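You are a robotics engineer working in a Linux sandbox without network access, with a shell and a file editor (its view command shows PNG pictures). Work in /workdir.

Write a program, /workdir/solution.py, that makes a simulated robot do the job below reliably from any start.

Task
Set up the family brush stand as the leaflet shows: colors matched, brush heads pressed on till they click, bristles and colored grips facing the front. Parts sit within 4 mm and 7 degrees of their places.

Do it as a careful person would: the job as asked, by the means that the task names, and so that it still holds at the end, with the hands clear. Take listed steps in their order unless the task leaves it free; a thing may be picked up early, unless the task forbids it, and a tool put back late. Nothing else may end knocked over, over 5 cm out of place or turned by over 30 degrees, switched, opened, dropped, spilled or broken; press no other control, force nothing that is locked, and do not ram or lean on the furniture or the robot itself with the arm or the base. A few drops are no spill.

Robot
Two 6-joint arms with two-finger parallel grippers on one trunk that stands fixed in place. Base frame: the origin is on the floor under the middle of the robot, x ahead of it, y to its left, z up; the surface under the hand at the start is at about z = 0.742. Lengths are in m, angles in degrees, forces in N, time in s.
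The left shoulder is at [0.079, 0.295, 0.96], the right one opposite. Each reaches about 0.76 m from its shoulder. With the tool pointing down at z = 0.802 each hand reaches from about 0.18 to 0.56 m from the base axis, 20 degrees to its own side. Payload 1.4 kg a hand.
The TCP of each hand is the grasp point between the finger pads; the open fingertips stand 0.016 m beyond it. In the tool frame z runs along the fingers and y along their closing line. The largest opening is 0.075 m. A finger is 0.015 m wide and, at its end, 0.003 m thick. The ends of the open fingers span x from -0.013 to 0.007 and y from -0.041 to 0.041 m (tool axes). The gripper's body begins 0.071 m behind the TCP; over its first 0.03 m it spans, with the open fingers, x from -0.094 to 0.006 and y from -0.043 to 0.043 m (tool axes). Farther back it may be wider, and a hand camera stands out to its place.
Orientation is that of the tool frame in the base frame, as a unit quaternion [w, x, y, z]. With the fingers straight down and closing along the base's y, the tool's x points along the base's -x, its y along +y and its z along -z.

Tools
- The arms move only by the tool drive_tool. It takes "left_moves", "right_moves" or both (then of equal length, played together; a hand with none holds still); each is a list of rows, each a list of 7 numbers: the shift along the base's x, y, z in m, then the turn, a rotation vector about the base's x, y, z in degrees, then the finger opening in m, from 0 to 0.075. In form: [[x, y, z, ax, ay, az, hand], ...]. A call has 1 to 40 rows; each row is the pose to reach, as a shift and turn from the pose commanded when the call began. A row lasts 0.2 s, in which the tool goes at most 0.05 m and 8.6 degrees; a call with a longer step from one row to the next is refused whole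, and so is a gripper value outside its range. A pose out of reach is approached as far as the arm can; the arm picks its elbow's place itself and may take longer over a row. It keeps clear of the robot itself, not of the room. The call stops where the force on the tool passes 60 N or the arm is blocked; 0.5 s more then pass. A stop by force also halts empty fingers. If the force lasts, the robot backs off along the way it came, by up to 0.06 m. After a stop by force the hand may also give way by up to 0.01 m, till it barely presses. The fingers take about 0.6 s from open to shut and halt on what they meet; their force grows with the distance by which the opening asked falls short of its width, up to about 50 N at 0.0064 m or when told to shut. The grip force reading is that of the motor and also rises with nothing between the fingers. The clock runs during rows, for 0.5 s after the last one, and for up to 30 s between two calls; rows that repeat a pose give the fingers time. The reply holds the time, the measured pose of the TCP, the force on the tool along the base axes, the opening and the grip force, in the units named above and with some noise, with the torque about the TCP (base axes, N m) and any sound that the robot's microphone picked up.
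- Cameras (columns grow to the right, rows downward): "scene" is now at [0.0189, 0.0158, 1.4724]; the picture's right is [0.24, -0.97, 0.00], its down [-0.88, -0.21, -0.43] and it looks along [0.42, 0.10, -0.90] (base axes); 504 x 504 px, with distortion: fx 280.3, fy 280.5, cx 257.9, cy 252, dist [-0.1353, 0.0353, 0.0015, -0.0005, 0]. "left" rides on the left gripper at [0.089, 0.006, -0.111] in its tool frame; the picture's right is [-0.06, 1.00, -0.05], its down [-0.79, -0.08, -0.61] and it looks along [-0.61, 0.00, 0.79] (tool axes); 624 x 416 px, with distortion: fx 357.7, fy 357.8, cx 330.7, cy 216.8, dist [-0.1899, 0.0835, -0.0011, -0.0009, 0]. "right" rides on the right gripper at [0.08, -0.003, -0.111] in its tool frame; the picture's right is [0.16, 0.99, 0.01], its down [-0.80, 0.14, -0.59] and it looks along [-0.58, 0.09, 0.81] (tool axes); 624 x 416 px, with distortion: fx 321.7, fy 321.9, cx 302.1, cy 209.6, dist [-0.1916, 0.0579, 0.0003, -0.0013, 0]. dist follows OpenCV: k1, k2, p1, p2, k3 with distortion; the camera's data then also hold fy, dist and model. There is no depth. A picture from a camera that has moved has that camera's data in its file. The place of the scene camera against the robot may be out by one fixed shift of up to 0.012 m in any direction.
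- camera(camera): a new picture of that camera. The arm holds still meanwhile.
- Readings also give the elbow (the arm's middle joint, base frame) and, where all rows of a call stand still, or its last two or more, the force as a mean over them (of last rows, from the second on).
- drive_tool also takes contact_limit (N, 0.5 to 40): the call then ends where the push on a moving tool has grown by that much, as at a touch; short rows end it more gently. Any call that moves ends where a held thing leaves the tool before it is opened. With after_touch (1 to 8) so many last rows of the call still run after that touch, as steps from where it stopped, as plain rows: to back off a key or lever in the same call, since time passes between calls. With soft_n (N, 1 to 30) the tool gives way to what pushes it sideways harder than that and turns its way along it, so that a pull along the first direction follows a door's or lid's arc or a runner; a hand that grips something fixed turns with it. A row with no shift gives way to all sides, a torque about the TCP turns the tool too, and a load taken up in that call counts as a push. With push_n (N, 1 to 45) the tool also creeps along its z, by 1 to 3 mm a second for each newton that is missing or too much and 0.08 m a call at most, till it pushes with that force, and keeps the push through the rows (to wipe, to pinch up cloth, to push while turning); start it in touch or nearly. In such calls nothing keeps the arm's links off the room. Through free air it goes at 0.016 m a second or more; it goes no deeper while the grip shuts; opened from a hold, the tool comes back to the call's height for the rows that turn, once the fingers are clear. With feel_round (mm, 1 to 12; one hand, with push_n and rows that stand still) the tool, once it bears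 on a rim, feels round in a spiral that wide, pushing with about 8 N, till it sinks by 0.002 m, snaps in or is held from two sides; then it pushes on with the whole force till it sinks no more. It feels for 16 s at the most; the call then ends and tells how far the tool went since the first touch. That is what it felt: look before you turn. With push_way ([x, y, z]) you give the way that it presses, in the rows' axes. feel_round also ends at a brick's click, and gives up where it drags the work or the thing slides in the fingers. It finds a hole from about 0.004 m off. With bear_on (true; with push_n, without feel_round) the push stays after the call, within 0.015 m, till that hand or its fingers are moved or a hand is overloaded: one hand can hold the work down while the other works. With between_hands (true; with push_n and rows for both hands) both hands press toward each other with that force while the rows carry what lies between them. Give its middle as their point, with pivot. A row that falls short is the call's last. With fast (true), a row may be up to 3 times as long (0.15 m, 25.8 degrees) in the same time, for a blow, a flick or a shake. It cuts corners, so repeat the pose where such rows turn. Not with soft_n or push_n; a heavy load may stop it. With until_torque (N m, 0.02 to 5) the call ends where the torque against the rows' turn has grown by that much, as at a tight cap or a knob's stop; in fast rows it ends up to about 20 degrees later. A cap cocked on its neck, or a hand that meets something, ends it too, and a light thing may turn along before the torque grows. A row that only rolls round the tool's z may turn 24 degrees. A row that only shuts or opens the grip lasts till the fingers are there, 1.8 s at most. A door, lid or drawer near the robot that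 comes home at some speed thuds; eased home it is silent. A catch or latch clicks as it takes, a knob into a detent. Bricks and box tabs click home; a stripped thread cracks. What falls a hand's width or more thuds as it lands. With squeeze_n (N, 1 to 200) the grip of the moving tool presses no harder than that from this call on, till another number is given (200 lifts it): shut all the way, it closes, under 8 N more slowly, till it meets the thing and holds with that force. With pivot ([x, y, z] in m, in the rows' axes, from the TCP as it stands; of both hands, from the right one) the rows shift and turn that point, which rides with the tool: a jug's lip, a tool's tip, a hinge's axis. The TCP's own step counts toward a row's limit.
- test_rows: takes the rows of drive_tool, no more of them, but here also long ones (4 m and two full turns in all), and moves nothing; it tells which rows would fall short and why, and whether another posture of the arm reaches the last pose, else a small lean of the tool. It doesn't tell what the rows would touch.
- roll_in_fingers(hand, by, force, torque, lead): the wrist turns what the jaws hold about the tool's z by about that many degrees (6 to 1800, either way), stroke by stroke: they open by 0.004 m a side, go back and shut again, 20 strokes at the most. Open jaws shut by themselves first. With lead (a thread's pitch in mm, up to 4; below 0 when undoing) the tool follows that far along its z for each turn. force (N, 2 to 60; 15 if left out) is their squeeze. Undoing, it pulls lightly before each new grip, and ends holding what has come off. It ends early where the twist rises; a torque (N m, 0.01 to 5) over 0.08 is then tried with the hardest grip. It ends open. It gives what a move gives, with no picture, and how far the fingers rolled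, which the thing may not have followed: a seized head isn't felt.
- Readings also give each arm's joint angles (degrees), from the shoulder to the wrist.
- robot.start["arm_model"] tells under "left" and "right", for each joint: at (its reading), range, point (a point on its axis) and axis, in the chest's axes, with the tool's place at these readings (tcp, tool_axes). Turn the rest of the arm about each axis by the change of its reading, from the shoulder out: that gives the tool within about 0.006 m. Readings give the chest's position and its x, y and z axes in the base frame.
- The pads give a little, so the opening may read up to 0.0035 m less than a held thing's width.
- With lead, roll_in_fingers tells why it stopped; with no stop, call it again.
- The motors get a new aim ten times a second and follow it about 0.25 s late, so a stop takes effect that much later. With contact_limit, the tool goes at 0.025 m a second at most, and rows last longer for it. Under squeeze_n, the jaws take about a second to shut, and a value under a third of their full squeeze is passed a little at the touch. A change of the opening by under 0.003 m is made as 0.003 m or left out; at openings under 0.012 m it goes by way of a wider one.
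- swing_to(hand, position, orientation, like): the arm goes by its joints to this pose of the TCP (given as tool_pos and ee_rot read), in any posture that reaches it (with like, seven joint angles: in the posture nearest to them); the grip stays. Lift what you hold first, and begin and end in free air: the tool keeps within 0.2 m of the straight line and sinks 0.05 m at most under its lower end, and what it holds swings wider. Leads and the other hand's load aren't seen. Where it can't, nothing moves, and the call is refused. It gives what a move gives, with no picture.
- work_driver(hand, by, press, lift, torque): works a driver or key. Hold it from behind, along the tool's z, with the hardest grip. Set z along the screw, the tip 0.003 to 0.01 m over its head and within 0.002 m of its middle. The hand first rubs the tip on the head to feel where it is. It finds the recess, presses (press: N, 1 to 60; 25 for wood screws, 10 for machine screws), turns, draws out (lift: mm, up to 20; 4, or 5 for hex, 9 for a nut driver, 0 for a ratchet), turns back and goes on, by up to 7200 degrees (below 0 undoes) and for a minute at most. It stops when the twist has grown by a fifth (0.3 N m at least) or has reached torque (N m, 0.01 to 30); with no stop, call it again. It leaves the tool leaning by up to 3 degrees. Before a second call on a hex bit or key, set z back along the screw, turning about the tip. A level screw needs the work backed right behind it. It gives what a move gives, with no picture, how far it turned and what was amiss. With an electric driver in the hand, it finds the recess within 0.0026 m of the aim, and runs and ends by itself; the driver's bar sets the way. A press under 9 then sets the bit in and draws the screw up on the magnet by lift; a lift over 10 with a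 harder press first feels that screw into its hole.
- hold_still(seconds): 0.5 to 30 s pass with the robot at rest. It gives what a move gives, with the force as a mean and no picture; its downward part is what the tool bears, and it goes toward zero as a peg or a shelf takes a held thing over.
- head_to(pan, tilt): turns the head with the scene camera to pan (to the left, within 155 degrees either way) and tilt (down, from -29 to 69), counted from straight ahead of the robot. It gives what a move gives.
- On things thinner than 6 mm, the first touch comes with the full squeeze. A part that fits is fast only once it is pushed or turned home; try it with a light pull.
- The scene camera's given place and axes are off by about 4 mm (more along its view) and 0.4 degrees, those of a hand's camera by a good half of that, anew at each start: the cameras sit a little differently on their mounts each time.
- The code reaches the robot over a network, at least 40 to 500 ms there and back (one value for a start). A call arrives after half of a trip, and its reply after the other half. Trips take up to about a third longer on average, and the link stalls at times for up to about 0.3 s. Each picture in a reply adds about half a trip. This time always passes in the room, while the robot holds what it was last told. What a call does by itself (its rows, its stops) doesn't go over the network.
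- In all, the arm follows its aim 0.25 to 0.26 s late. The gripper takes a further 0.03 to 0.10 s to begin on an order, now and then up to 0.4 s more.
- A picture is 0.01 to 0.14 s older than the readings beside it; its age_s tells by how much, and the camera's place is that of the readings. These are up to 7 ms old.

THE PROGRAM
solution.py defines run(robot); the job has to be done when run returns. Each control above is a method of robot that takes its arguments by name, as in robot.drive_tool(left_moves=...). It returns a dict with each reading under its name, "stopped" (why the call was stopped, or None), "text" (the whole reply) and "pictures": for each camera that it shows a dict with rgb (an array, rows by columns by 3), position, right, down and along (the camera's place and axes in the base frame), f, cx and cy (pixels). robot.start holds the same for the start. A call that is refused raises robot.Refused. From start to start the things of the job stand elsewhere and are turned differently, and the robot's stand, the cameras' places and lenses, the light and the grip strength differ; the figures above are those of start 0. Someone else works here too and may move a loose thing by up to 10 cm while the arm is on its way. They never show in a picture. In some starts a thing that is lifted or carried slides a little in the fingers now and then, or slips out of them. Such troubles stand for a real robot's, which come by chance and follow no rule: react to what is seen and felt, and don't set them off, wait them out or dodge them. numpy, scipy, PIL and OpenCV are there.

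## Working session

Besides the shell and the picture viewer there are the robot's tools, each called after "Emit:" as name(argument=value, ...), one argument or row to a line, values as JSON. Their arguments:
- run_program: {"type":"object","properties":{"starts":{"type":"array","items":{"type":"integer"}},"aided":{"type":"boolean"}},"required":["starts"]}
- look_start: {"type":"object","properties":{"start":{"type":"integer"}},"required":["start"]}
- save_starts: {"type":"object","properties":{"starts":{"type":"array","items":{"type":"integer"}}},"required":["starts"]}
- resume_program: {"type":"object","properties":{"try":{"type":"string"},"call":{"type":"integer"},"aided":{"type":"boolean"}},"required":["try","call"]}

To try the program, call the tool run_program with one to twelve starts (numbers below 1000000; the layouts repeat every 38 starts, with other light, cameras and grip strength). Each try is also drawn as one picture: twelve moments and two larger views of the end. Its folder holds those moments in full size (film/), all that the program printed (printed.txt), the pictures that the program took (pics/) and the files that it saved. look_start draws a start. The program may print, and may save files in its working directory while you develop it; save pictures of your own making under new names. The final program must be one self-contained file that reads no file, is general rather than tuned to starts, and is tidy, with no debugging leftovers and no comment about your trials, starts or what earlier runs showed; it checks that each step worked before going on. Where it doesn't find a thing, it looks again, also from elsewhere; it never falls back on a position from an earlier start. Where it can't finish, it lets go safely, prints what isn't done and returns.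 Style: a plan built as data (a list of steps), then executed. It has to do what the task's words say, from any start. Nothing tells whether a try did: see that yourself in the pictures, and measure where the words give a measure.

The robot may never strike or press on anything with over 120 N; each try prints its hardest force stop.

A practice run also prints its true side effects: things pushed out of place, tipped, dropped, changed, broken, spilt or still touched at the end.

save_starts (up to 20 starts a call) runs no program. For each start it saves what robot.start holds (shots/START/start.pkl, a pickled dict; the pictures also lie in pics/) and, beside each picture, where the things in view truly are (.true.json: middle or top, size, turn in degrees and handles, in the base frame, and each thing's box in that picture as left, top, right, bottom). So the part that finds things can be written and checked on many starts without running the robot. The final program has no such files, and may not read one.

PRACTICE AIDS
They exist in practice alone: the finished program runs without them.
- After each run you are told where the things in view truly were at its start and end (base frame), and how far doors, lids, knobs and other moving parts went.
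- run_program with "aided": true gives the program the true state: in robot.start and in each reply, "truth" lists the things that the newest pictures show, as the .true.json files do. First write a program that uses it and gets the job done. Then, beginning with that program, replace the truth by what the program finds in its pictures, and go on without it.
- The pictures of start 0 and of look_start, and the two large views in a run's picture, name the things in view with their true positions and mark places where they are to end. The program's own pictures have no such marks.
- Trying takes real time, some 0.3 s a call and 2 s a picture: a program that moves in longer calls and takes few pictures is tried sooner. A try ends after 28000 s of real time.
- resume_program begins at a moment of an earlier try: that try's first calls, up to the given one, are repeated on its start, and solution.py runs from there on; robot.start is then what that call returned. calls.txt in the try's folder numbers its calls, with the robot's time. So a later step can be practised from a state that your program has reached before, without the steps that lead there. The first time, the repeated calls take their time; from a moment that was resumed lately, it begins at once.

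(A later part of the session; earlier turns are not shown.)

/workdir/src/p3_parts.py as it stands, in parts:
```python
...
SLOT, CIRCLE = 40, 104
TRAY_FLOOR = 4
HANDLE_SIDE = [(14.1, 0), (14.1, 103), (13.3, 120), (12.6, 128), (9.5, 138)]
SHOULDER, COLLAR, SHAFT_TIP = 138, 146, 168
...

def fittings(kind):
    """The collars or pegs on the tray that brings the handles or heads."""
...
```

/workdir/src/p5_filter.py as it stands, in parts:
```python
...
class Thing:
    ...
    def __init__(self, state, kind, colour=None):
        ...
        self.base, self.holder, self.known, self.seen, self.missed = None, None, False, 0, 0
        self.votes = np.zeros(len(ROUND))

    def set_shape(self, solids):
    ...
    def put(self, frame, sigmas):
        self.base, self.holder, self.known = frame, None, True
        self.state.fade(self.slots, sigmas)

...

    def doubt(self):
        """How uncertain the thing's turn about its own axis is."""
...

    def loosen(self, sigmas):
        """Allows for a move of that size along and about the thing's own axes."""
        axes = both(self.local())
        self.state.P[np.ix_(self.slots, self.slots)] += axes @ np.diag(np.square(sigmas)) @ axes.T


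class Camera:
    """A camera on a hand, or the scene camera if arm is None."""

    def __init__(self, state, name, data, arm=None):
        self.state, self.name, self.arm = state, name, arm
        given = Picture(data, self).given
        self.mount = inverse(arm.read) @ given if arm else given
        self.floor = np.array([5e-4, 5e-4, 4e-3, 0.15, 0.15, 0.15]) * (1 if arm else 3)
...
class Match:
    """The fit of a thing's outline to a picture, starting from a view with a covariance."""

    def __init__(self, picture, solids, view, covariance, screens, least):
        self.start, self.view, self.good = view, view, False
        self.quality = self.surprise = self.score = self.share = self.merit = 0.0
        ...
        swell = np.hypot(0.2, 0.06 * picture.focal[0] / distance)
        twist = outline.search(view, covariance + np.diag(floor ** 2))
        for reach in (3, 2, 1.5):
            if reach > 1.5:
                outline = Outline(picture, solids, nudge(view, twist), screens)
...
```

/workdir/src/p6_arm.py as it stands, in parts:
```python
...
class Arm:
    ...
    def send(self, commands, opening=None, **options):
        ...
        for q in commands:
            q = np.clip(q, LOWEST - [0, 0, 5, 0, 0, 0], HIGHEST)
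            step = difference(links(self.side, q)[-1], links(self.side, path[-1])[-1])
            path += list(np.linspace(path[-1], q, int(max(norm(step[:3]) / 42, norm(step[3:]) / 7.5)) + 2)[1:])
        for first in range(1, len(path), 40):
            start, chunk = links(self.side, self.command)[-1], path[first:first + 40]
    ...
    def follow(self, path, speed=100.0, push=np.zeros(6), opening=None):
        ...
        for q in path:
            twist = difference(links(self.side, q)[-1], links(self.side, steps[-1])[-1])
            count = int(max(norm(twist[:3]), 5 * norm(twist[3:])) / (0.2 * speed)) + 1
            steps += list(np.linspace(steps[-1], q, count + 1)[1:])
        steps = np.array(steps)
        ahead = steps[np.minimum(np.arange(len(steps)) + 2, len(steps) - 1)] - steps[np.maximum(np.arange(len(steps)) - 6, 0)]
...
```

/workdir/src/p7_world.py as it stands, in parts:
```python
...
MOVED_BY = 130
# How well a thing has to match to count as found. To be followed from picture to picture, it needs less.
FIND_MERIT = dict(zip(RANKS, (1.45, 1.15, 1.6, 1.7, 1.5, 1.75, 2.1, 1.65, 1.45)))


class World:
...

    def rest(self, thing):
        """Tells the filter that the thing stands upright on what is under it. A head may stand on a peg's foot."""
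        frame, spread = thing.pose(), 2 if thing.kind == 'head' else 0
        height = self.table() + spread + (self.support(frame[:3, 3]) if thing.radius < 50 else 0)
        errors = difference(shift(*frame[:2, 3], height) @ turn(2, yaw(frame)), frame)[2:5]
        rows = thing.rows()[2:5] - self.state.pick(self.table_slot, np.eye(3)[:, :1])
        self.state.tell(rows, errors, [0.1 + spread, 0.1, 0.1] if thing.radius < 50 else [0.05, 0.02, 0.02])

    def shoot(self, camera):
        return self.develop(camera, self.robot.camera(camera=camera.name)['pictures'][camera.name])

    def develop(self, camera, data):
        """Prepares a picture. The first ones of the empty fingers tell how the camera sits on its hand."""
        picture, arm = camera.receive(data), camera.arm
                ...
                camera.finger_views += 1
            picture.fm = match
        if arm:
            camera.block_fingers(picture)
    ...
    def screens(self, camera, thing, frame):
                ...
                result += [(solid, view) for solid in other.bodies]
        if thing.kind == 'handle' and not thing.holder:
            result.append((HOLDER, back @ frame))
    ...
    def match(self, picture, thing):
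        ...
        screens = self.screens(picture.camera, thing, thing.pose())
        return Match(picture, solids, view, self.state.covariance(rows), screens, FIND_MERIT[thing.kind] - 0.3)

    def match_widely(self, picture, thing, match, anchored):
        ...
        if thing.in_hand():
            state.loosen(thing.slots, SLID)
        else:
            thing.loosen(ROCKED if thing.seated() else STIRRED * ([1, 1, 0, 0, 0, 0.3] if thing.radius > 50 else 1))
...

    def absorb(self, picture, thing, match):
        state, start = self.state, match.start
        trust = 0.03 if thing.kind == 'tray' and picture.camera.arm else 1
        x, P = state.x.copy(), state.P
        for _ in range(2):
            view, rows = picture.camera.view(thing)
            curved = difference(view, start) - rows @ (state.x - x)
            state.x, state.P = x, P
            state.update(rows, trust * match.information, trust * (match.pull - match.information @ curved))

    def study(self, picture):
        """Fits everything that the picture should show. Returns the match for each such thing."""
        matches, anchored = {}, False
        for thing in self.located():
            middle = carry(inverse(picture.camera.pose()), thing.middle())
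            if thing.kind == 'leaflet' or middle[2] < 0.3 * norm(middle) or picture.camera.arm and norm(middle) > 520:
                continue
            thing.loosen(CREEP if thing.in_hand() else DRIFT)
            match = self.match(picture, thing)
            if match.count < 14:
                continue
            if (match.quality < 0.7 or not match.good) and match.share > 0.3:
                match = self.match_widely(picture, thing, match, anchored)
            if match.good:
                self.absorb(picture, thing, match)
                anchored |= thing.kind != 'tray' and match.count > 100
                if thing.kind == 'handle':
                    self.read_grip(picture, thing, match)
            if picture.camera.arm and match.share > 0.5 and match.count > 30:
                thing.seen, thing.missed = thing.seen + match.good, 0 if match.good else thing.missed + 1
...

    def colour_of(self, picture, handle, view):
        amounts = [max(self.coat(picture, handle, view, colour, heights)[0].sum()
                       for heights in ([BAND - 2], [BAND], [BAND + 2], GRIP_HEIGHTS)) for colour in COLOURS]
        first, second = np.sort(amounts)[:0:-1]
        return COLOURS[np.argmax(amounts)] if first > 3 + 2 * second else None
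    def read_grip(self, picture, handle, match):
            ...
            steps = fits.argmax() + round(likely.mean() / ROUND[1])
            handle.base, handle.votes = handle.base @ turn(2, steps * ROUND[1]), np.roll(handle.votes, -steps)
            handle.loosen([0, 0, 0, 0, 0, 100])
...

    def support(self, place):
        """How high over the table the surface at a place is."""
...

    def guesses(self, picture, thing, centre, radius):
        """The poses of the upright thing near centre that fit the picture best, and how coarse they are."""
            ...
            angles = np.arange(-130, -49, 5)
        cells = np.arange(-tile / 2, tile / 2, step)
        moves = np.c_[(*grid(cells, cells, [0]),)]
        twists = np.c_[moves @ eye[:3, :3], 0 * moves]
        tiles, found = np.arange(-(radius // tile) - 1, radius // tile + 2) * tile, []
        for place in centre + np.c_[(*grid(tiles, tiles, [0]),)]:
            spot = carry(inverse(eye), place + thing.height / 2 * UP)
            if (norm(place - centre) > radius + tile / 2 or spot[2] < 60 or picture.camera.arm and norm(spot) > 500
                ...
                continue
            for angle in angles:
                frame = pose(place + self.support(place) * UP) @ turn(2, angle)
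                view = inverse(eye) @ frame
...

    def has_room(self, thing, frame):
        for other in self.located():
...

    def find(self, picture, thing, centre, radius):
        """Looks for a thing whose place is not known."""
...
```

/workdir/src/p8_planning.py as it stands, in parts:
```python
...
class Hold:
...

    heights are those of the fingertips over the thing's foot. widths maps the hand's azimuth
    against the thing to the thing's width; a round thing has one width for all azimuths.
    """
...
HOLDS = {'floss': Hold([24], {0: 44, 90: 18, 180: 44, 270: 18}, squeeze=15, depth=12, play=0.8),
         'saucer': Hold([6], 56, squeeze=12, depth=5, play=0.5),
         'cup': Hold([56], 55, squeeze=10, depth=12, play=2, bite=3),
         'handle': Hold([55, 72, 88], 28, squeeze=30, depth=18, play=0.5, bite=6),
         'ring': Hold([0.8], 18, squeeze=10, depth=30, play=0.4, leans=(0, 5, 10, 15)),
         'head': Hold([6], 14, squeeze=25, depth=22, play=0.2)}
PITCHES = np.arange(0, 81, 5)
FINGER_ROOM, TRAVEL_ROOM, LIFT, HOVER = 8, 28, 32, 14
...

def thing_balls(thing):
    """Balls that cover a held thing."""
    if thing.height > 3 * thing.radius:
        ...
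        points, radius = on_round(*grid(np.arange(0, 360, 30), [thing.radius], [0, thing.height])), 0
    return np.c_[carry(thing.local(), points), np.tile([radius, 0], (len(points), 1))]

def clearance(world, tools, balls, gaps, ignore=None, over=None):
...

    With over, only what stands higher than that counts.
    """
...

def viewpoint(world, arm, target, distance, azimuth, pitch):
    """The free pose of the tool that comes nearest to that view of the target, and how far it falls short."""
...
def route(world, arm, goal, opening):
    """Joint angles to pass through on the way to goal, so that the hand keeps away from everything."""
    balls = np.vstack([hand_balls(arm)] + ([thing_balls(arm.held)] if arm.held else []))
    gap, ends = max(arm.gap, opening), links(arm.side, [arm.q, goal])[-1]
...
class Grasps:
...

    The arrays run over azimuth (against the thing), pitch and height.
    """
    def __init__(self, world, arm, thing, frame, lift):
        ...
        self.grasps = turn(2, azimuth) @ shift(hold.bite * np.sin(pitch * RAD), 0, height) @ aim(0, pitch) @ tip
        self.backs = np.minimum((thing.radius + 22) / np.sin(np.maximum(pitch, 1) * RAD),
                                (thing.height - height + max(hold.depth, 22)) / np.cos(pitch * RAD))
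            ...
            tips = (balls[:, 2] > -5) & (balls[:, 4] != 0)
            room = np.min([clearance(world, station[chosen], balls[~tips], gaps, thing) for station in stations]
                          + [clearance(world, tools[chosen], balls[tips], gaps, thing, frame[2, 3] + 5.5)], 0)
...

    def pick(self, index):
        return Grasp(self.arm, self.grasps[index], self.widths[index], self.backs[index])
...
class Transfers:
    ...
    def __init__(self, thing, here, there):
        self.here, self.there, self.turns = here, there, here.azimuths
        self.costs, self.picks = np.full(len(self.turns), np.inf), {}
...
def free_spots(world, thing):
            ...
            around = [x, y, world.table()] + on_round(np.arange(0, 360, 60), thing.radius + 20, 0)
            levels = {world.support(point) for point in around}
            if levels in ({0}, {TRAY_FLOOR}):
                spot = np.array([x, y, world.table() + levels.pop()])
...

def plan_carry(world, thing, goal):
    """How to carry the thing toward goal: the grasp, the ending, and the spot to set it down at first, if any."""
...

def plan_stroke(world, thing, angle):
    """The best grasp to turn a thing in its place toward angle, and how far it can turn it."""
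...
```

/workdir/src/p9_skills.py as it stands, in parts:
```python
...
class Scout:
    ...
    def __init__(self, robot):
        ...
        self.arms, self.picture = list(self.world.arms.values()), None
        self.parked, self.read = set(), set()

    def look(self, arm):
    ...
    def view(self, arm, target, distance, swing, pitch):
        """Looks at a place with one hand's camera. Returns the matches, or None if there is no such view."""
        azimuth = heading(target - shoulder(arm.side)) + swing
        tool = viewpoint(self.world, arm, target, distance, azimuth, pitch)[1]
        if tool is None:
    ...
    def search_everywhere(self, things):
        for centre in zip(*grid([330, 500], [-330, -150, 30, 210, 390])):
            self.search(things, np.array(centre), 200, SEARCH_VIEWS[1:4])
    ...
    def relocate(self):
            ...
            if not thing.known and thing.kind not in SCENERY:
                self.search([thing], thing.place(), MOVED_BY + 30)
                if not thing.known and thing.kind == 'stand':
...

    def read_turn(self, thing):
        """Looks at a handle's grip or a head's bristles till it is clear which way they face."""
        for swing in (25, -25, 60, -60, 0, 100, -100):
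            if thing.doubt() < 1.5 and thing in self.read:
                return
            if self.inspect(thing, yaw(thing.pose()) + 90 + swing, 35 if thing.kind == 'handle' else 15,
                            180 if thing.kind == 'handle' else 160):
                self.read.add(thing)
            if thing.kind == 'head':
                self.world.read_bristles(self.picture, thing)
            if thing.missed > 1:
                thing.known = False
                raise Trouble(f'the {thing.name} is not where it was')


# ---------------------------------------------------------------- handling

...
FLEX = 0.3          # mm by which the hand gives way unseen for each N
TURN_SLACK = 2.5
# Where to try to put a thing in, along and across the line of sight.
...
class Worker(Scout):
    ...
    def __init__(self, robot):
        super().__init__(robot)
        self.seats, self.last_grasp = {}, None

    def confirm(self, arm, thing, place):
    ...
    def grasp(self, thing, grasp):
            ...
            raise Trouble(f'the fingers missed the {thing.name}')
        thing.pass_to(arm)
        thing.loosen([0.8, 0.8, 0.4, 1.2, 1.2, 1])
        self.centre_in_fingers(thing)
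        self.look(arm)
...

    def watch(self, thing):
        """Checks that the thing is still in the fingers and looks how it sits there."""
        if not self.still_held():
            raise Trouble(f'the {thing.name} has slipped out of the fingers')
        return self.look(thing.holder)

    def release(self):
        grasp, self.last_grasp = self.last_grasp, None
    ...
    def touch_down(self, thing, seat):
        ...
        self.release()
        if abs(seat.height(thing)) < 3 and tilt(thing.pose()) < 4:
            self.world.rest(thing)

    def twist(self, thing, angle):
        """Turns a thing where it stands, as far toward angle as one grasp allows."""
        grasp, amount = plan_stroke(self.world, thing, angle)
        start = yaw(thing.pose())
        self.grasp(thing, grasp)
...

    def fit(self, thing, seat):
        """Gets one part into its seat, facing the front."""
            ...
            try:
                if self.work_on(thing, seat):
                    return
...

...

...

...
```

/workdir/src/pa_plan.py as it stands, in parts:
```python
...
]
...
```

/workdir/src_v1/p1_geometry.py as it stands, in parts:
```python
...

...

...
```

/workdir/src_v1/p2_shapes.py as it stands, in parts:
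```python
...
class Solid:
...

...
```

```bash
cd /workdir/tmp; cat > t4.py <<'E'
from replay import *
ims=[]
for r in ('024_start0','024_start2','024_start3','024_start9','024_start13','024_start26'):
    c=[]
    for f in sorted(glob.glob(f'/workdir/runs/{r}/s0[0-3]*.pkl'))[:12]:
        w,p=restore(f); t=w.named('floss')[0]
        if not t.known or not p.camera.arm: continue
        m=w.study(p).get(t)
        if not(m and m.good and m.share>.9): continue
        e=inverse(m.view)[:3,3]; s=np.sign(e[0]); z,y=np.meshgrid(np.linspace(46,0,184),np.linspace(-22,22,176)*s,indexing='ij')
        im=sample(p.rgb,p.project(carry(m.view,np.stack([9*s+0*y,y,z],-1))))[...,::-1].astype(np.uint8).copy(); cv2.putText(im,f'{s:.0f} {norm(e):.0f} {abs(unit(e)[0]):.2f}',(2,180),0,.4,(0,0,0),1)
        c.append((abs(unit(e)[0])/norm(e),im))
    c.sort(key=lambda x:-x[0]); ims.append(np.vstack([c[0][1],c[2][1]]))
cv2.imwrite('a.png',np.hstack(ims))
E
python3 t4.py
```

```text
Traceback (most recent call last):
  File "/workdir/tmp/t4.py", line 13, in <module>
    c.sort(key=lambda x:-x[0]); ims.append(np.vstack([c[0][1],c[2][1]]))
                                                              ~^^^
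IndexError: list index out of range
```

View /workdir/tmp/a.png

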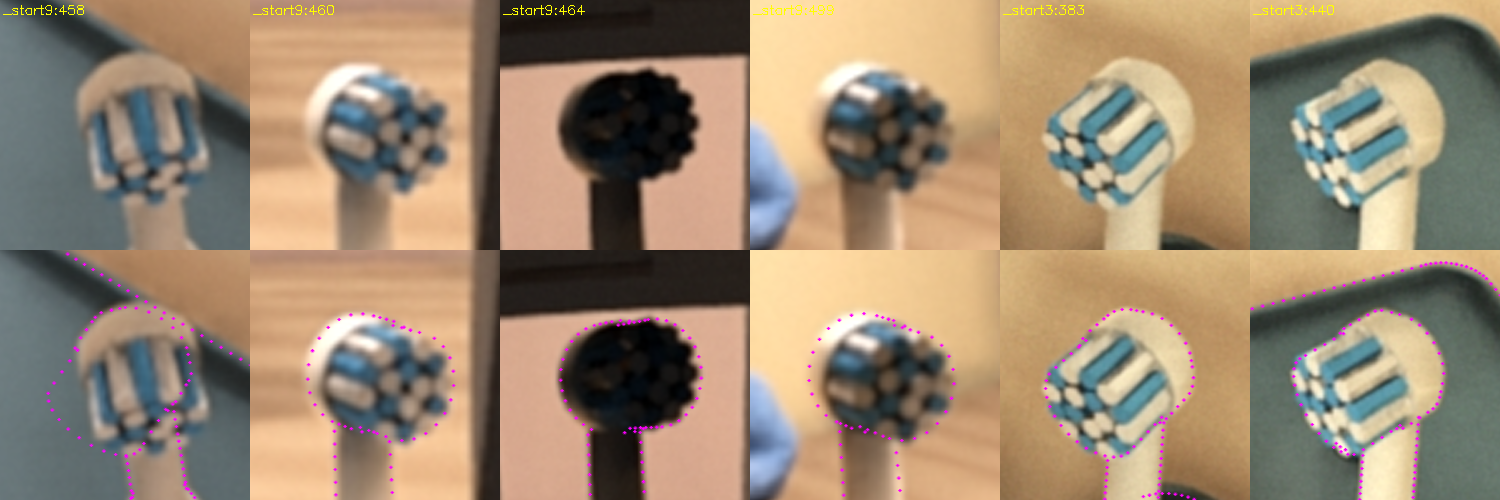

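```bash
cd /workdir/tmp; sed -i 's/c\[2\]\[1\]/c[len(c)\/\/2][1]/; s/m.share>.9/m.share>.7/' t4.py; python3 t4.py
```

```text
(no output)
```

View /workdir/tmp/a.png

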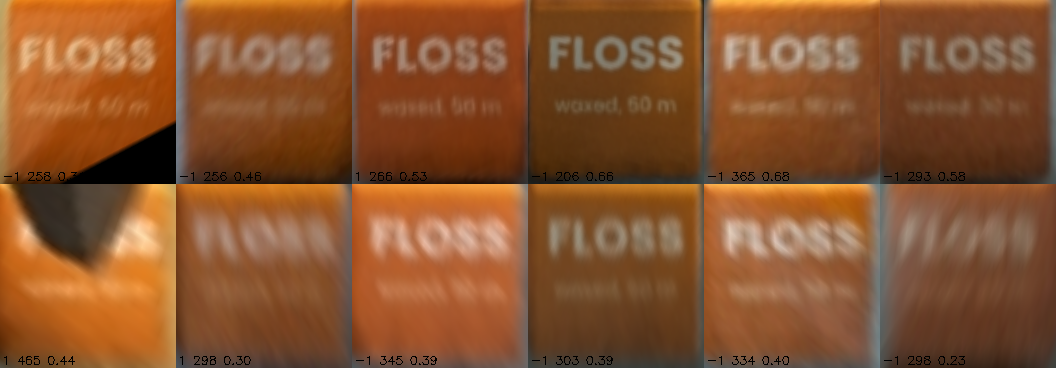

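```bash
cd /workdir; grep -h -A1 'wide' runs/024_*/out.txt | grep -B1 'est\[' | grep wide | awk '{print}' | cut -c1-90 | head -40; cp -r src src_v2; cd tmp; cat > e.py <<'E'
from ed import *
# ---- kinematics
sub(1,"LOWEST = np.array([-148, -88, 22,","LOWEST = np.array([-148, -88, 28,")
sub(1,"def aim(azimuth",'''def divide(side, start, end, distance, angle):
    """Even steps of the joints from start to end, in none of which the tool moves or turns farther than that."""
    tools = links(side, np.linspace(start, end, 9))[-1]
    twists = np.array([difference(after, before) for before, after in zip(tools, tools[1:])])
    count = int(8 * max(norm(twists[:, :3]).max() / distance, norm(twists[:, 3:]).max() / angle)) + 1
    return list(np.linspace(start, end, count + 1)[1:])


def aim(azimuth''')
between(6,"            q = np.clip(q, LOWEST - [0, 0, 5","        for first in",'''            path += divide(self.side, path[-1], np.clip(q, LOWEST - [0, 0, 8, 0, 0, 0], HIGHEST), 42, 7.5)
''')
between(6,"            twist = difference(links(self.side, q)[-1], links(self.side, steps[-1])","        steps = np.array(steps)",'''            steps += divide(self.side, steps[-1], q, 0.2 * speed, 0.04 * speed)
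''')
# ---- shapes
sub(2,'''    def distance(self, points):
        """How far the points are from the solid's envelope; below zero inside."""''','''    def distance(self, points, wall=0):
        """How far the points are from the solid's envelope, or from an outer wall that thick; below zero inside."""''')
sub(2,"        above = np.maximum(points[..., 2] - self.high[2]","        aside = np.abs(aside + wall / 2) - wall / 2 if wall else aside\n        above = np.maximum(points[..., 2] - self.high[2]")
sub(3,"TRAY_FLOOR = 4\n","TRAY_FLOOR, TRAY_RIM = 4, 2.6\n")
sub(3,"def fittings(kind):",'''def lying(thing):
    """The pose of a part that has fallen over, against the point under its middle."""
    height, lean = {'floss': (9, 90), 'cup': (25, 86), 'head': (7, 90)}.get(thing.kind, (thing.radius, 90))
    return shift(z=height) @ turn(1, lean) @ shift(z=-thing.height / 2)


def fittings(kind):''')
sub(1,"def yaw(frame):",'''def upright(frame):
    return tilt(frame) < 30


def yaw(frame):''')
# ---- pictures
sub(4,"        self.maps = {}\n","        self.cast = np.percentile(np.append(saturation[(hue > 190) & (hue < 240) & (saturation < 0.42)], [0] * 9000), 75)\n        self.maps = {}\n")
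sub(4,'''        if colour in ('yellow', 'orange'):
            least = max(least, self.wood + 0.08)
''','''        if colour in ('yellow', 'orange', 'blue'):
            least = max(least, 0.08 + (self.cast if colour == 'blue' else self.wood))
''')
between(4,"    def rays(self","    def shows(self","")
sub(4,"        spread = np.sqrt(((self.lay","        self.spread = spread = np.sqrt(((self.lay")
# ---- filter
sub(5,"        twist = outline.search(view, covariance + np.diag(floor ** 2))\n","""        twist = outline.search(view, covariance + np.diag(floor ** 2))
        least = np.interp(outline.spread, [1.5, 5], np.broadcast_to(least, 2))
""")
sub(5,'''    """The fit of a thing's outline to a picture, starting from a view with a covariance."""''','''    """The fit of a thing's outline to a picture, starting from a view with a covariance.

    least is the merit that a good fit needs, or a pair of them: after a narrow and after a wide search.
    """''')
between(5,"    def loosen(self, sigmas):","class Camera",'''    def loosen(self, sigmas):
        """Allows for a move of that size along and about its holder's axes."""
        self.state.loosen(self.slots, sigmas)

    def face(self, angle, sigma):
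        """Turns the thing's frame about its axis, and forgets what was known of its turn."""
        self.base = self.base @ turn(2, angle)
        axis = np.r_[0, 0, 0, 100 * self.local()[:3, 2]]
        self.state.P[np.ix_(self.slots, self.slots)] += np.outer(axis, axis)
        self.state.tell(self.turn_row(), [0], [sigma])


''')
between(5,"    def doubt(self):","    def loosen(self, sigmas):",'''    def turn_row(self):
        return self.pose()[:3, 2] @ self.rows()[None, 3:]

    def doubt(self):
        """How uncertain the thing's turn about its own axis is."""
        return np.sqrt(self.state.covariance(self.turn_row())[0, 0])

''')
sub(5,"        self.votes = np.zeros(len(ROUND))\n","        self.votes, self.readings = np.zeros(len(ROUND)), 0\n")
sub(5,"        self.base, self.holder, self.known = frame, None, True\n","        self.base, self.holder, self.known, self.seen, self.missed = frame, None, True, 0, 0\n        self.votes, self.readings = 0 * self.votes, 0\n")
# ---- world
sub(7,"# How well a thing has to match to count as found. To be followed from picture to picture, it needs less.\n","# How well a thing has to match to count as found, and to be followed from picture to picture.\n")
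sub(7,"1.75, 2.1, 1.65, 1.45)))\n","1.75, 1.95, 1.65, 1.45)))\nFOLLOW_MERIT = 1.15\n")
sub(7,"        return Match(picture, solids, view, self.state.covariance(rows), screens, FIND_MERIT[thing.kind] - 0.3)\n",
"""        least = FIND_MERIT[thing.kind] - 0.3
        return Match(picture, solids, view, self.state.covariance(rows), screens, (min(least, FOLLOW_MERIT), least))
""")
sub(7,"            picture.fm = match\n","")
sub(7,"if thing.kind == 'handle' and not thing.holder:","if thing.kind == 'handle' and not thing.holder and upright(frame):")
sub(7,"            state.loosen(thing.slots, SLID)\n","            thing.loosen(SLID)\n")
between(7,"    def absorb(self","    def study(self",'''    def absorb(self, picture, thing, match):
        """Tells the filter of a match. A tray's outline is vague, and a head's says little about its turn."""
        state, start = self.state, match.start
        trust = np.eye(6) * (0.03 if thing.kind == 'tray' and picture.camera.arm else 1)
        if thing.kind == 'head':
            axis = np.r_[0, 0, 0, 12 * start[:3, 2]]
            trust = np.linalg.inv(np.eye(6) + match.information @ np.outer(axis, axis))
        x, P = state.x.copy(), state.P
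        for _ in range(2):
            view, rows = picture.camera.view(thing)
            curved = difference(view, start) - rows @ (state.x - x)
            state.x, state.P = x, P
            state.update(rows, trust @ match.information, trust @ (match.pull - match.information @ curved))

    def take_in(self, picture, thing, match):
        """Absorbs a match and reads the marks that tell which way the thing faces."""
        self.absorb(picture, thing, match)
        reader = {'handle': self.read_grip, 'head': self.read_tufts, 'floss': self.read_label}.get(thing.kind)
        if reader:
            reader(picture, thing, match)

''')
sub(7,'''                self.absorb(picture, thing, match)
                anchored |= thing.kind != 'tray' and match.count > 100
                if thing.kind == 'handle':
                    self.read_grip(picture, thing, match)
''','''                self.take_in(picture, thing, match)
                anchored |= thing.kind != 'tray' and match.count > 100
''')
between(7,"    def colour_of(self","        first, second =",'''    def colour_of(self, picture, thing, view):
        """The colour of the ring or handle that is seen there, if it is clear."""
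        if thing.kind == 'ring':
            pixels = picture.project(carry(view, on_round(ROUND[::8], 7.3, thing.height)))
            amounts = [sample(picture.paint(colour), pixels).sum() for colour in COLOURS]
        else:
            amounts = [max(self.coat(picture, thing, view, colour, heights)[0].sum()
                           for heights in ([BAND - 2], [BAND], [BAND + 2], GRIP_HEIGHTS)) for colour in COLOURS]
''')
between(7,"            handle.base, handle.votes = ","    def support(self",'''            handle.votes = np.roll(handle.votes, -steps)
            handle.face(steps * ROUND[1], 5 + likely.std())
        elif paint.sum() > 8 and norm(match.view[:3, 3]) < 330:
            handle.readings += 1

    def read_bristles(self, picture, head):
        """Tries all the ways that a head may face, and keeps the one that fits best."""
        view, rows = picture.camera.view(head)
        covariance = self.state.covariance(rows) + both(view) @ np.diag(np.square([1, 1, 1, 0, 0, 15])) @ both(view).T
        screens = self.screens(picture.camera, head, head.pose())
        match = max((Match(picture, head.solids, view @ turn(2, angle), covariance, screens, FOLLOW_MERIT)
                     for angle in range(0, 360, 30)), key=lambda match: (match.good, match.merit))
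        if match.good:
            head.face(yaw(inverse(view) @ match.view), 6)
            head.loosen([0.5, 0.5, 0.5, 0, 0, 0])
            head.readings, match = 0, self.match(picture, head)
        if match.good:
            self.take_in(picture, head, match)

    def read_tufts(self, picture, head, match):
        """Measures a head's turn by the stripes that its tufts make when they are seen from above."""
        view, angle = picture.camera.view(head)[0], 0
        eye = inverse(view)[:3, 3] - BRUSH[:3, 3]
        if norm(eye) > 230 or eye[2] < 0.55 * norm(eye) or match.share < 0.6:
            return
        slopes = [cv2.Scharr(picture.smooth, -1, *order) for order in ((1, 0), (0, 1))]
        side = on_round(*grid(ROUND, [5.6], np.linspace(4.6, 8.6, 9)))
        for _ in range(2):
            frame = view @ turn(2, angle) @ BRUSH
            points = carry(frame, side[(unit(inverse(frame)[:3, 3] - side) * unit(side * [1, 1, 0])).sum(1) > 0.45])
            pixels, angles = picture.project(points), angle + np.arange(-25, 25, 0.25)
            gradients = np.stack([sample(slope, pixels) for slope in slopes], -1)
            ways = unit(picture.project(points + (view @ turn(2, angles))[:, None, :3, 1]) - pixels)
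            misfits = (np.einsum('anj,ncj->anc', ways, gradients) ** 2).sum((1, 2))
            angle = angles[misfits.argmin()]
        if picture.shows(pixels).all() and misfits.min() < 0.045 * (gradients ** 2).sum() and abs(angle) < 25:
            if head.readings and abs(angle) < 5:
                self.state.tell(head.turn_row(), [angle], [1.2])
                head.readings += 1
            else:
                head.face(angle, 1.5)
                head.readings = 1

    def read_label(self, picture, floss, match):
        """Turns the frame of a floss box that may have tumbled, so that the lettering is at its top."""
        facing = unit(inverse(match.view)[:3, 3])[0]
        if not floss.holder and abs(facing) > 0.4 and match.share > 0.95:
            word = np.c_[(*grid([9 * np.sign(facing)], np.arange(-14, 15), np.arange(30, 36)),)]
            turns = shift(z=floss.height / 2) @ turn(0, [0, 90, 180, 270]) @ shift(z=-floss.height / 2)
            paleness = -sample(picture.hsv[1].copy(), picture.project(carry(match.view @ turns, word))).mean(1)
            if paleness.max() > paleness[0] + 0.03:
                floss.base = floss.base @ turns[paleness.argmax()]
                floss.loosen([2, 2, 2, 1, 1, 1])

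''')
between(7,"    def rest(self","    def shoot",'''    def rest(self, thing):
        """Tells the filter that the thing stands square on what is under it, if it seems to.

        A head may stand a little higher, on the foot of a peg.
        """
        frame, spread = thing.pose(), 2 if thing.kind == 'head' else 0
        height = self.table() + spread + (self.support(frame[:3, 3]) if thing.radius < 50 else 0)
        errors = difference(shift(*frame[:2, 3], height) @ turn(2, yaw(frame)), frame)[2:5]
        if abs(errors[0]) < 2.5 + spread and tilt(frame) < 3:
            rows = thing.rows()[2:5] - self.state.pick(self.table_slot, np.eye(3)[:, :1])
            self.state.tell(rows, errors, [0.1 + spread, 0.1, 0.1] if thing.radius < 50 else [0.05, 0.02, 0.02])

''')
between(7,"    def guesses(self","        cells = np.arange(-tile",'''    def guesses(self, picture, thing, centre, radius, fallen):
        """The poses of the upright or fallen thing near centre that fit the picture best, and how coarse they are."""
        eye, centre = picture.camera.pose(), np.r_[centre[:2], self.table()]
        pixel, size = norm(centre - eye[:3, 3]) / picture.focal[0], thing.radius + fallen * thing.height / 12
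        blur = 1 if size < 6 * pixel else 2 if size < 20 * pixel else 4
        step, tile = 1.3 * blur * pixel, 0.2 * pixel * picture.focal[0]
        if fallen:
            posture, size, period = lying(thing), max(thing.radius, thing.height / 2), 360
        else:
            posture, period = np.eye(4), 0 if thing.kind in ('handle', 'head') else SYMMETRY.get(thing.kind, 0)
        angles = np.linspace(-90, period - 90, int(period * RAD * size / step / 1.5) + 1, endpoint=False)
        if thing.kind == 'leaflet':
            angles = np.arange(-130, -49, 5)
''')
sub(7,"spot = carry(inverse(eye), place + thing.height / 2 * UP)","spot = carry(inverse(eye) @ pose(place) @ posture, thing.height / 2 * UP)")
between(7,"            for angle in angles:\n                frame = pose(place + self.support","    def has_room",'''            levels = self.support(place + moves) * (thing.radius < 50)
            for angle in angles:
                frame = pose(place) @ turn(2, angle) @ posture
                view, shifts = inverse(eye) @ frame, moves + np.outer(levels, UP)
                outline = Outline(picture, thing.bodies, view, cropped=False)
                scores = outline.scores(view, np.c_[shifts @ eye[:3, :3], 0 * shifts], blur, 60)
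                for _ in range(2):
                    best = shifts[scores.argmax()]
                    found.append((scores.max(), pose(best) @ frame))
                    scores[norm(shifts - best) < 15] = -1
        found = [frame for _, frame in sorted(found, key=lambda item: -item[0])[:150] if self.has_room(thing, frame)]
        rise, lean = (10, 7) if fallen else (0.5, 0.2) if thing.base is None or thing.radius > 50 else (2, 3)
        return found[:6], [step, step, rise, lean, lean, 0.5 * period / len(angles)]

''')
sub(7,"        twists = np.c_[moves @ eye[:3, :3], 0 * moves]\n","")
between(7,"    def support(self","    def guesses(self",'''    def support(self, places):
        """How high over the table the surface is at a place, or at each of many."""
        heights = np.zeros(np.shape(places)[:-1])
        for thing in self.located():
            if thing.kind in ('stand', 'tray'):
                over = thing.bodies[-1].distance(carry(inverse(thing.pose()), places) * [1, 1, 0] + 3 * UP) < 0
                heights = np.maximum(heights, over * (DECK if thing.kind == 'stand' else TRAY_FLOOR))
        return heights

''')
between(7,"    def find(self",None,'''    def candidates(self, picture, thing, centre, radius, fallen):
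        """Matches the thing at each of the best guesses."""
        frames, sigmas = self.guesses(picture, thing, centre, radius, fallen)
        eye = picture.camera.pose()
        for frame in frames:
            screens, view = self.screens(picture.camera, thing, frame), inverse(eye) @ frame
            axis = np.r_[0, 0, 0, view[:3, 2]] * (30 if thing.kind == 'head' else 0)
            covariance = both(eye).T @ np.diag(np.square(sigmas)) @ both(eye) + np.outer(axis, axis)
            for angle in range(0, 360, 90 if thing.kind == 'head' else 360):
                yield Match(picture, thing.bodies, view @ turn(2, angle), covariance, screens, FIND_MERIT[thing.kind])

    def find(self, picture, thing, centre, radius):
        """Looks for a thing whose place is not known. A part that has got lost may also have fallen over."""
        eye, matches = picture.camera.pose(), list(self.candidates(picture, thing, centre, radius, False))
        if thing.base is not None and thing.height > 0.6 * thing.radius and thing.kind not in SCENERY:
            matches += self.candidates(picture, thing, centre, radius, True)
        for match in sorted(matches, key=lambda match: -match.merit - 0.15 * upright(eye @ match.view)):
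            if (match.good and match.share > 0.55 and self.has_room(thing, eye @ match.view)
                    and not self.belongs_to_stand(eye, thing, match)
                    and (not thing.colour or self.colour_of(picture, thing, match.view) == thing.colour)):
                thing.put(eye @ match.view, [25, 25, 12, 10, 10, 10])
                thing.seen = int(bool(picture.camera.arm))
                self.rest(thing)
                self.take_in(picture, thing, match)
                return match
        return None
''')
# ---- planning
sub(8,'''    heights are those of the fingertips over the thing's foot. widths maps the hand's azimuth
    against the thing to the thing's width; a round thing has one width for all azimuths.''','''    heights maps those of the fingertips over the thing's foot to a cost. widths maps the hand's
    azimuth against the thing to the thing's width; a round thing has one width for all azimuths.''')
for a,b in (("[24]","{24: 0, 33: 2}"),("Hold([6], 56","Hold({6: 0}, 56"),("[56]","{56: 0}"),("[55, 72, 88]","{55: 0, 72: 0, 88: 0}"),("[0.8]","{0.8: 0}"),("Hold([6], 14","Hold({6: 0, 14: 3}, 14")): sub(8,a,b)
sub(8,"PITCHES = np.arange(0, 81, 5)","PITCHES = np.arange(0, 91, 5)")
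between(8,"    With over, only what","def viewpoint",'''    With over, only what stands higher than that counts, and the rims of the trays.
    """
    local = balls[:, :3] + np.multiply.outer(np.multiply.outer(gaps, balls[:, 4]), [0, 0.5, 0])
    points = carry(tools, local)
    room = points[..., 2] - (0 if over else world.table() + world.unknown_height(points))
    for thing in world.located():
        if thing is not ignore and not thing.in_hand():
            frame, wall = thing.pose(), TRAY_RIM if over and thing.kind == 'tray' else 0
            near = norm(points - thing.middle()) < np.hypot(1.42 * thing.radius, thing.height / 2) + 70
            inside = carry(inverse(frame), points[near])
            for solid in thing.bodies:
                if not over or wall or not upright(frame) or carry(frame @ solid.at, solid.high)[2] > over:
                    room[near] = np.minimum(room[near], solid.distance(inside, wall))
    return (room - balls[:, 3]).min(-1)


''')
between(8,"    The arrays run over azimuth","        self.backs =",'''    The arrays run over azimuth (against the thing), pitch and height. With reverse, the hand
    comes from the thing's foot.
    """

    def __init__(self, world, arm, thing, frame, lift, reverse=False):
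        hold = HOLDS[thing.kind]
        self.arm, self.azimuths = arm, np.array(list(hold.widths))
        azimuth, pitch, height = np.meshgrid(self.azimuths, PITCHES, list(hold.heights), indexing='ij')
        self.widths = np.array(list(hold.widths.values()))[:, None, None] + 0 * pitch
        self.grasps = (turn(2, azimuth) @ shift(hold.bite * np.sin(pitch * RAD), 0, height + 8 * reverse)
                       @ turn(0, 180 * reverse) @ aim(0, pitch)
                       @ shift(-np.interp(pitch, [0, 45], [1.4, 6.4]), 0, -FINGER[0, 0]))
''')
between(8,"            room = np.min([clearance(world, station[chosen]","    def pick(self, index)",'''            floor = frame[2, 3] if upright(frame) else world.table() + world.support(frame[:3, 3])
            room = np.min([clearance(world, station[chosen], balls[~tips], gaps, thing) for station in stations]
                          + [clearance(world, tools[chosen], balls[tips], gaps - less, thing, floor + 5.5) + less / 8
                             for less in (0, FINGER_ROOM, 2 * FINGER_ROOM)], 0)
            body = balls[balls[:, 4] == 0]
            own = np.min([solid.distance(carry(self.grasps[chosen], body[:, :3])) - body[:, 3]
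                          for solid in thing.bodies], (0, 2))
            room, q = np.minimum(room, own + 3), angles[0][chosen]
            stretch = np.maximum(65 - np.min(angles, 0)[chosen, 2], 0)
            self.costs[chosen] = np.where(room > 0.5, 60 / np.clip(room, 0.5, 16) ** 1.5 + 6 / margin[chosen]
                                          + (stretch / 15) ** 2 + ((q[:, 4] - 90) / 50) ** 2 + (q[:, 5] / 90) ** 2
                                          + ((pitch[chosen] - 20) / 50) ** 2, np.inf)
            self.costs += list(hold.heights.values())

''')
sub(8,"        self.here, self.there, self.turns = here, there, here.azimuths","        self.here, self.turns = here, here.azimuths")
sub(8,"            levels = {world.support(point) for point in around}\n","            levels = set(world.support(around))\n")
between(8,"def plan_carry(","def plan_stroke",'''def standing_poses(world, thing):
    return [pose(place) @ turn(2, angle) for place in free_spots(world, thing)
            for angle in range(0, 180, 20 if thing.kind == 'floss' else 180)]


def lying_poses(world, thing):
    """Free poses to lay a fallen thing down in, so that it can be taken from another side."""
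    poses, balls = [], thing_balls(thing, np.eye(4))
    for place in [] if upright(thing.pose()) else free_spots(world, thing):
        for frame in pose(place) @ turn(2, np.arange(0, 360, 45)) @ lying(thing):
            if not np.ptp(world.support(carry(frame, balls[:, :3]))) and clearance(
                    world, frame, balls, 0, thing, place[2] + 1) > 8:
                poses.append(frame)
    return poses[:80]


class Stop:
    """A pose of a thing on its way. onward is the cost of the rest of the way, for each turn that it may have there."""

    def __init__(self, world, thing, frame, lift=LIFT):
        self.thing, self.frame, self.onward = thing, frame, np.inf
        self.grasps = {(arm, reverse): Grasps(world, arm, thing, frame, lift, reverse)
                       for arm in world.arms.values() for reverse in {False, not upright(frame)}}

    def ways(self, stops):
        """For each stop and way to hold the thing: the costs by its turn here and by what is added, and the transfers."""
        for stop in stops:
            for key in self.grasps.keys() & stop.grasps.keys():
                if max(self.grasps[key].costs.min(), stop.grasps[key].costs.min(), np.min(stop.onward)) < np.inf:
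                    transfers = Transfers(self.thing, self.grasps[key], stop.grasps[key])
                    turns = np.arange(len(transfers.turns))
                    yield transfers.costs + stop.onward.take(turns[:, None] + turns, mode='wrap'), transfers, stop


def plan_carry(world, thing, goal):
    """How to carry the thing toward goal: the grasp, the ending, and the spot to set it down at first, if any."""
    start, end = Stop(world, thing, thing.pose()), Stop(world, thing, goal, HOLDS[thing.kind].depth + HOVER)
    end.onward = turning_cost(thing, np.array(list(HOLDS[thing.kind].widths)))
    # A head has to stand somewhere first, to be turned the right way.
    stops = [end] if upright(start.frame) or thing.kind != 'head' else []
    options = list(start.ways(stops))
    for poses, following in ((standing_poses, [end]), (lying_poses, stops)):
        if min((costs[0].min() for costs, _, _ in options), default=np.inf) > (16 if poses is standing_poses else 45):
            added = [Stop(world, thing, frame) for frame in poses(world, thing)]
            for stop in added:
                for costs, _, _ in stop.ways(following):
                    stop.onward = np.minimum(stop.onward, costs.min(1) + 5)
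            stops += added
            options += start.ways(added)
    costs, transfers, stop = min(options, key=lambda option: option[0][0].min(), default=([[np.inf]], None, None))
    if np.min(costs[0]) == np.inf:
        raise Trouble(f'neither hand can bring the {thing.name} to its place')
    return *transfers.pick(costs[0].argmin()), None if stop is end else stop.frame


''')
sub(8,'''def thing_balls(thing):
    """Balls that cover a held thing."""''','''def thing_balls(thing, frame):
    """Balls that cover a thing at that pose."""''')
sub(8,"np.c_[carry(thing.local(), points)","np.c_[carry(frame, points)")
sub(8,"thing_balls(arm.held)","thing_balls(arm.held, arm.held.local())")
# ---- skills
sub(9,"        self.parked, self.read = set(), set()\n","        self.parked = set()\n")
sub(9,"        azimuth = heading(target - shoulder(arm.side)) + swing\n","        azimuth = heading(target - shoulder(arm.side)) + swing + RANDOM.uniform(-8, 8)\n")
sub(9,"grid([330, 500], [-330, -150, 30, 210, 390])","grid([340, 530], [30, -200, 260, -420, 480])")
sub(9,"self.search([thing], thing.place(), MOVED_BY + 30)","self.search([thing], thing.place(), MOVED_BY + thing.height, times=3)")
between(9,"    def read_turn(self","# ----",'''    def read_turn(self, thing):
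        """Looks at a handle's grip or a head's bristles till it is clear which way they face."""
        pitch, distance, wanted = (35, 180, 1) if thing.kind == 'handle' else (10, 150, 2)
        thing.readings = 0
        for count, swing in enumerate((25, -25, 60, -60, 0, 100, -100)):
            self.inspect(thing, yaw(thing.pose()) + 90 + swing, pitch, distance)
            if thing.kind == 'head' and not thing.seated() and not (count and thing.readings):
                self.world.read_bristles(self.picture, thing)
            if thing.missed > 1 and not thing.seated():
                thing.known = False
                raise Trouble(f'the {thing.name} is not where it was')
            if thing.readings >= wanted and thing.doubt() < 1.5:
                return


''')
sub(9,'''        thing.pass_to(arm)
        thing.loosen([0.8, 0.8, 0.4, 1.2, 1.2, 1])
''','''        thing.loosen([0.8, 0.8, 0.4, 1.2, 1.2, 1] if upright(thing.pose()) else [2, 2, 1, 3, 3, 3])
        thing.pass_to(arm)
''')
between(9,"    def watch(self","    def release(self",'''    def watch(self, thing):
        """Checks that the thing is still in the fingers and looks how it sits there."""
        if not self.still_held():
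            raise Trouble(f'the {thing.name} has slipped out of the fingers')
        self.look(thing.holder)

''')
sub(9,'''        if abs(seat.height(thing)) < 3 and tilt(thing.pose()) < 4:
            self.world.rest(thing)
''','''        self.world.rest(thing)
''')
sub(9,'''        if thing.kind == 'head':
            self.read_turn(thing)
        grasp, ending''','''        self.world.rest(thing)
        if not upright(thing.pose()):
            self.inspect(thing)
        elif thing.kind == 'head':
            self.read_turn(thing)
        grasp, ending''')
sub(9,'''            try:
                if self.work_on(thing, seat):
                    return
            except Trouble:
                mishaps += 1
                if mishaps > 5:
                    raise
                self.recover()
''','''            try:
                self.recover(seat)
                if self.work_on(thing, seat):
                    return
            except Trouble:
                mishaps += 1
                if mishaps > 5:
                    raise
''')
between(9,"        if thing.kind == 'handle':\n            if abs(seat.turn_left(thing)) < 20","    def fit(self",'''        return thing.kind != 'handle' or self.turn_to_front(thing)

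    def turn_to_front(self, handle):
        """Tells whether a handle, and its head if it has one, face the front. If not, it turns them."""
        parts = [handle] + [head for head in self.world.named('head') if head.holder is handle]
        if abs(self.seats[handle].turn_left(handle)) < 20 + 2 * handle.doubt():
            for part in parts:
                self.read_turn(part)
        turns = [self.seats[part].turn_left(part) for part in parts]
        if abs(np.mean(turns)) < TURN_SLACK or len(parts) > 1 and np.abs(turns).max() < 2 * TURN_SLACK:
            return True
        self.twist(handle, np.mean(turns))
        return False

''')
sub(9,"TURN_SLACK = 2.5","TURN_SLACK = 2")
sub(9,"    def put_aside(self",'''    def check(self, *kinds):
        """Looks at the fitted parts of those kinds once more, and puts right what has shifted."""
        for thing in self.world.named(*kinds):
            if not self.recognise(thing):
                thing.pass_to(None)
                thing.known = False
            self.fit(thing, self.seats[thing])
        for thing in self.world.named(*kinds):
            if abs(self.seats[thing].turn_left(thing)) > 7:
                raise Trouble(f'the {thing.name} does not face the front')

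    def put_aside(self''')
between(9,"        \"\"\"Stands the held thing on the nearest free spot","    def give_up",'''        """Stands the held thing on the nearest free spot that its hand can reach, or puts it back."""
        arm, world, grasp = thing.holder, self.world, self.last_grasp
        for place in sorted(free_spots(world, thing), key=lambda place: norm(place - thing.place())):
            spots = pose(place) @ turn(2, np.arange(0, 360, 10))
            tools = spots @ inverse(thing.local())
            margin = np.min([joint_margin(arm.solve(shift(z=up) @ tools)) for up in (0, LIFT)], 0)
            merit = np.minimum(margin, clearance(world, shift(z=8) @ tools, hand_balls(arm), grasp.opening))
            if merit.max() > 3:
                self.stand_on(thing, spots[(merit + 0.01 * margin).argmax()])
                return
        self.stand_on(thing, self.taken_from)

    def recover(self, seat=None):
        """Gets the hand empty and free after something has gone wrong."""
        if not self.last_grasp:
            return
        thing = self.last_grasp.arm.held
        if thing and self.still_held():
            thing.holder.rise(LIFT)
            self.put_aside(thing)
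            return
        self.release()
        if thing and seat and norm(thing.place()[:2] - seat.pose()[:2, 3]) < 12:
            home = shift(z=FIT_LENGTH * (thing.kind == 'head')) @ seat.pose()
            thing.put(pose(home[:3, 3]) @ turn(2, yaw(thing.pose())), [3, 3, 5, 2, 2, 10])
            thing.missed = 3
        elif thing:
            thing.known = False

''')
sub(9,"        self.seats, self.last_grasp = {}, None\n","        self.seats, self.last_grasp, self.taken_from = {}, None, None\n")
sub(9,"        thing.pass_to(arm)\n","        self.taken_from = thing.pose()\n        thing.pass_to(arm)\n")
sub('a',"    ('heads pressed on,","    ('grips still to the front', 'check', ['handle']),\n    ('heads pressed on,")
sub('a',"    ('hands clear'","    ('everything still in place', 'check', ['handle', 'head', 'ring', 'floss', 'saucer', 'cup']),\n    ('hands clear'")
E
python3 e.py && cd .. && ./mk.sh && echo ok; grep -n 'loosen' src/*.py | cut -c1-150
```

```text
    wide cup 1.72,3->2.03 [0.0 0.6 1.3 0.8 0.4 0.4]
    wide cup 1.70,2->2.06 [-2.4 -1.2 3.3 -1.0 0.8 -1.5]
    wide cup 1.65,10->1.95 [-3.3 3.2 6.2 -0.9 0.1 -1.1]
    wide cup 1.92,3->2.21 [-3.0 -1.8 2.3 -0.1 0.2 -1.2]
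    wide green ring 1.14,7->1.92 [-0.1 0.0 0.6 6.0 -11.3 3.4]
    wide green ring 1.45,2->2.01 [0.6 -0.4 -1.8 9.1 -3.3 1.6]
    wide floss 1.75,26->2.12 [-0.7 1.1 2.2 0.1 0.5 -0.4]
    wide pink ring 1.58,0->1.86 [0.2 -0.1 -0.1 -0.0 -0.1 0.0]
    wide pink ring 1.64,0->1.93 [0.1 -0.3 -0.4 -0.0 0.0 -0.0]
    wide pink ring 1.58,0->1.84 [-0.0 -0.1 -0.1 -0.0 -0.0 -0.0]
    wide floss 1.85,5->2.16 [0.1 -0.1 0.2 0.4 -2.2 0.5]
    wide cup 1.89,3->2.16 [-0.1 0.6 -4.2 3.2 -0.2 -0.1]
    wide blue handle 0.92,7->1.59 [3.4 0.2 -4.0 0.3 -2.0 0.3]
    wide cup 1.69,2->2.08 [-0.6 -2.4 2.9 1.1 0.4 0.4]
    wide green handle 1.52,4->1.80 [-0.5 0.3 1.7 0.4 -0.3 0.5]
    wide green ring 0.71,4->2.47 [0.2 1.0 2.1 0.2 0.8 -0.3]
    wide green ring 1.87,13->2.24 [-0.7 0.5 0.6 0.1 1.5 -0.5]
    wide cup 1.73,1->2.05 [-2.1 -3.7 4.8 1.0 -0.8 0.7]
ok
src/p5_filter.py:14:        self.loosen(slots, sigmas)
src/p5_filter.py:17:    def loosen(self, slots, sigmas):
src/p5_filter.py:25:        self.loosen(slots, np.multiply(sigmas, np.sqrt(1 - keep ** 2)))
src/p5_filter.py:124:    def loosen(self, sigmas):
src/p5_filter.py:126:        self.state.loosen(self.slots, sigmas)
src/p7_world.py:113:            thing.loosen(SLID)
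src/p7_world.py:115:            thing.loosen(ROCKED if thing.seated() else STIRRED * ([1, 1, 0, 0, 0, 0.3] if thing.radius > 50 else 1))
src/p7_world.py:117:                state.loosen(arm.slack, 3 * SLACK)
src/p7_world.py:152:            thing.loosen(CREEP if thing.in_hand() else DRIFT)
src/p7_world.py:211:            head.loosen([0.5, 0.5, 0.5, 0, 0, 0])
src/p7_world.py:249:                floss.loosen([2, 2, 2, 1, 1, 1])
src/p9_skills.py:130:            thing.loosen([leeway] * 6 if thing.radius < 50 else [leeway, leeway, 0, 0, 0, leeway / 2])
src/p9_skills.py:222:        thing.loosen([0.8, 0.8, 0.4, 1.2, 1.2, 1] if upright(thing.pose()) else [2, 2, 1, 3, 3, 3])
src/p9_skills.py:231:        state.loosen(thing.slots, [0, 2, 0, 0, 0, 0])
src/p9_skills.py:252:            thing.loosen([1, 1, 1.5, 1.5, 1.5, 1])
src/p9_skills.py:361:        seat.bearer.loosen([0.4, 0.4, 0, 0, 0, 1 if seat.bearer.seated() else 0.1])
src/p9_skills.py:368:        thing.loosen([0.3, 0.3, 0.7, 0.5, 0.5, 0])
```

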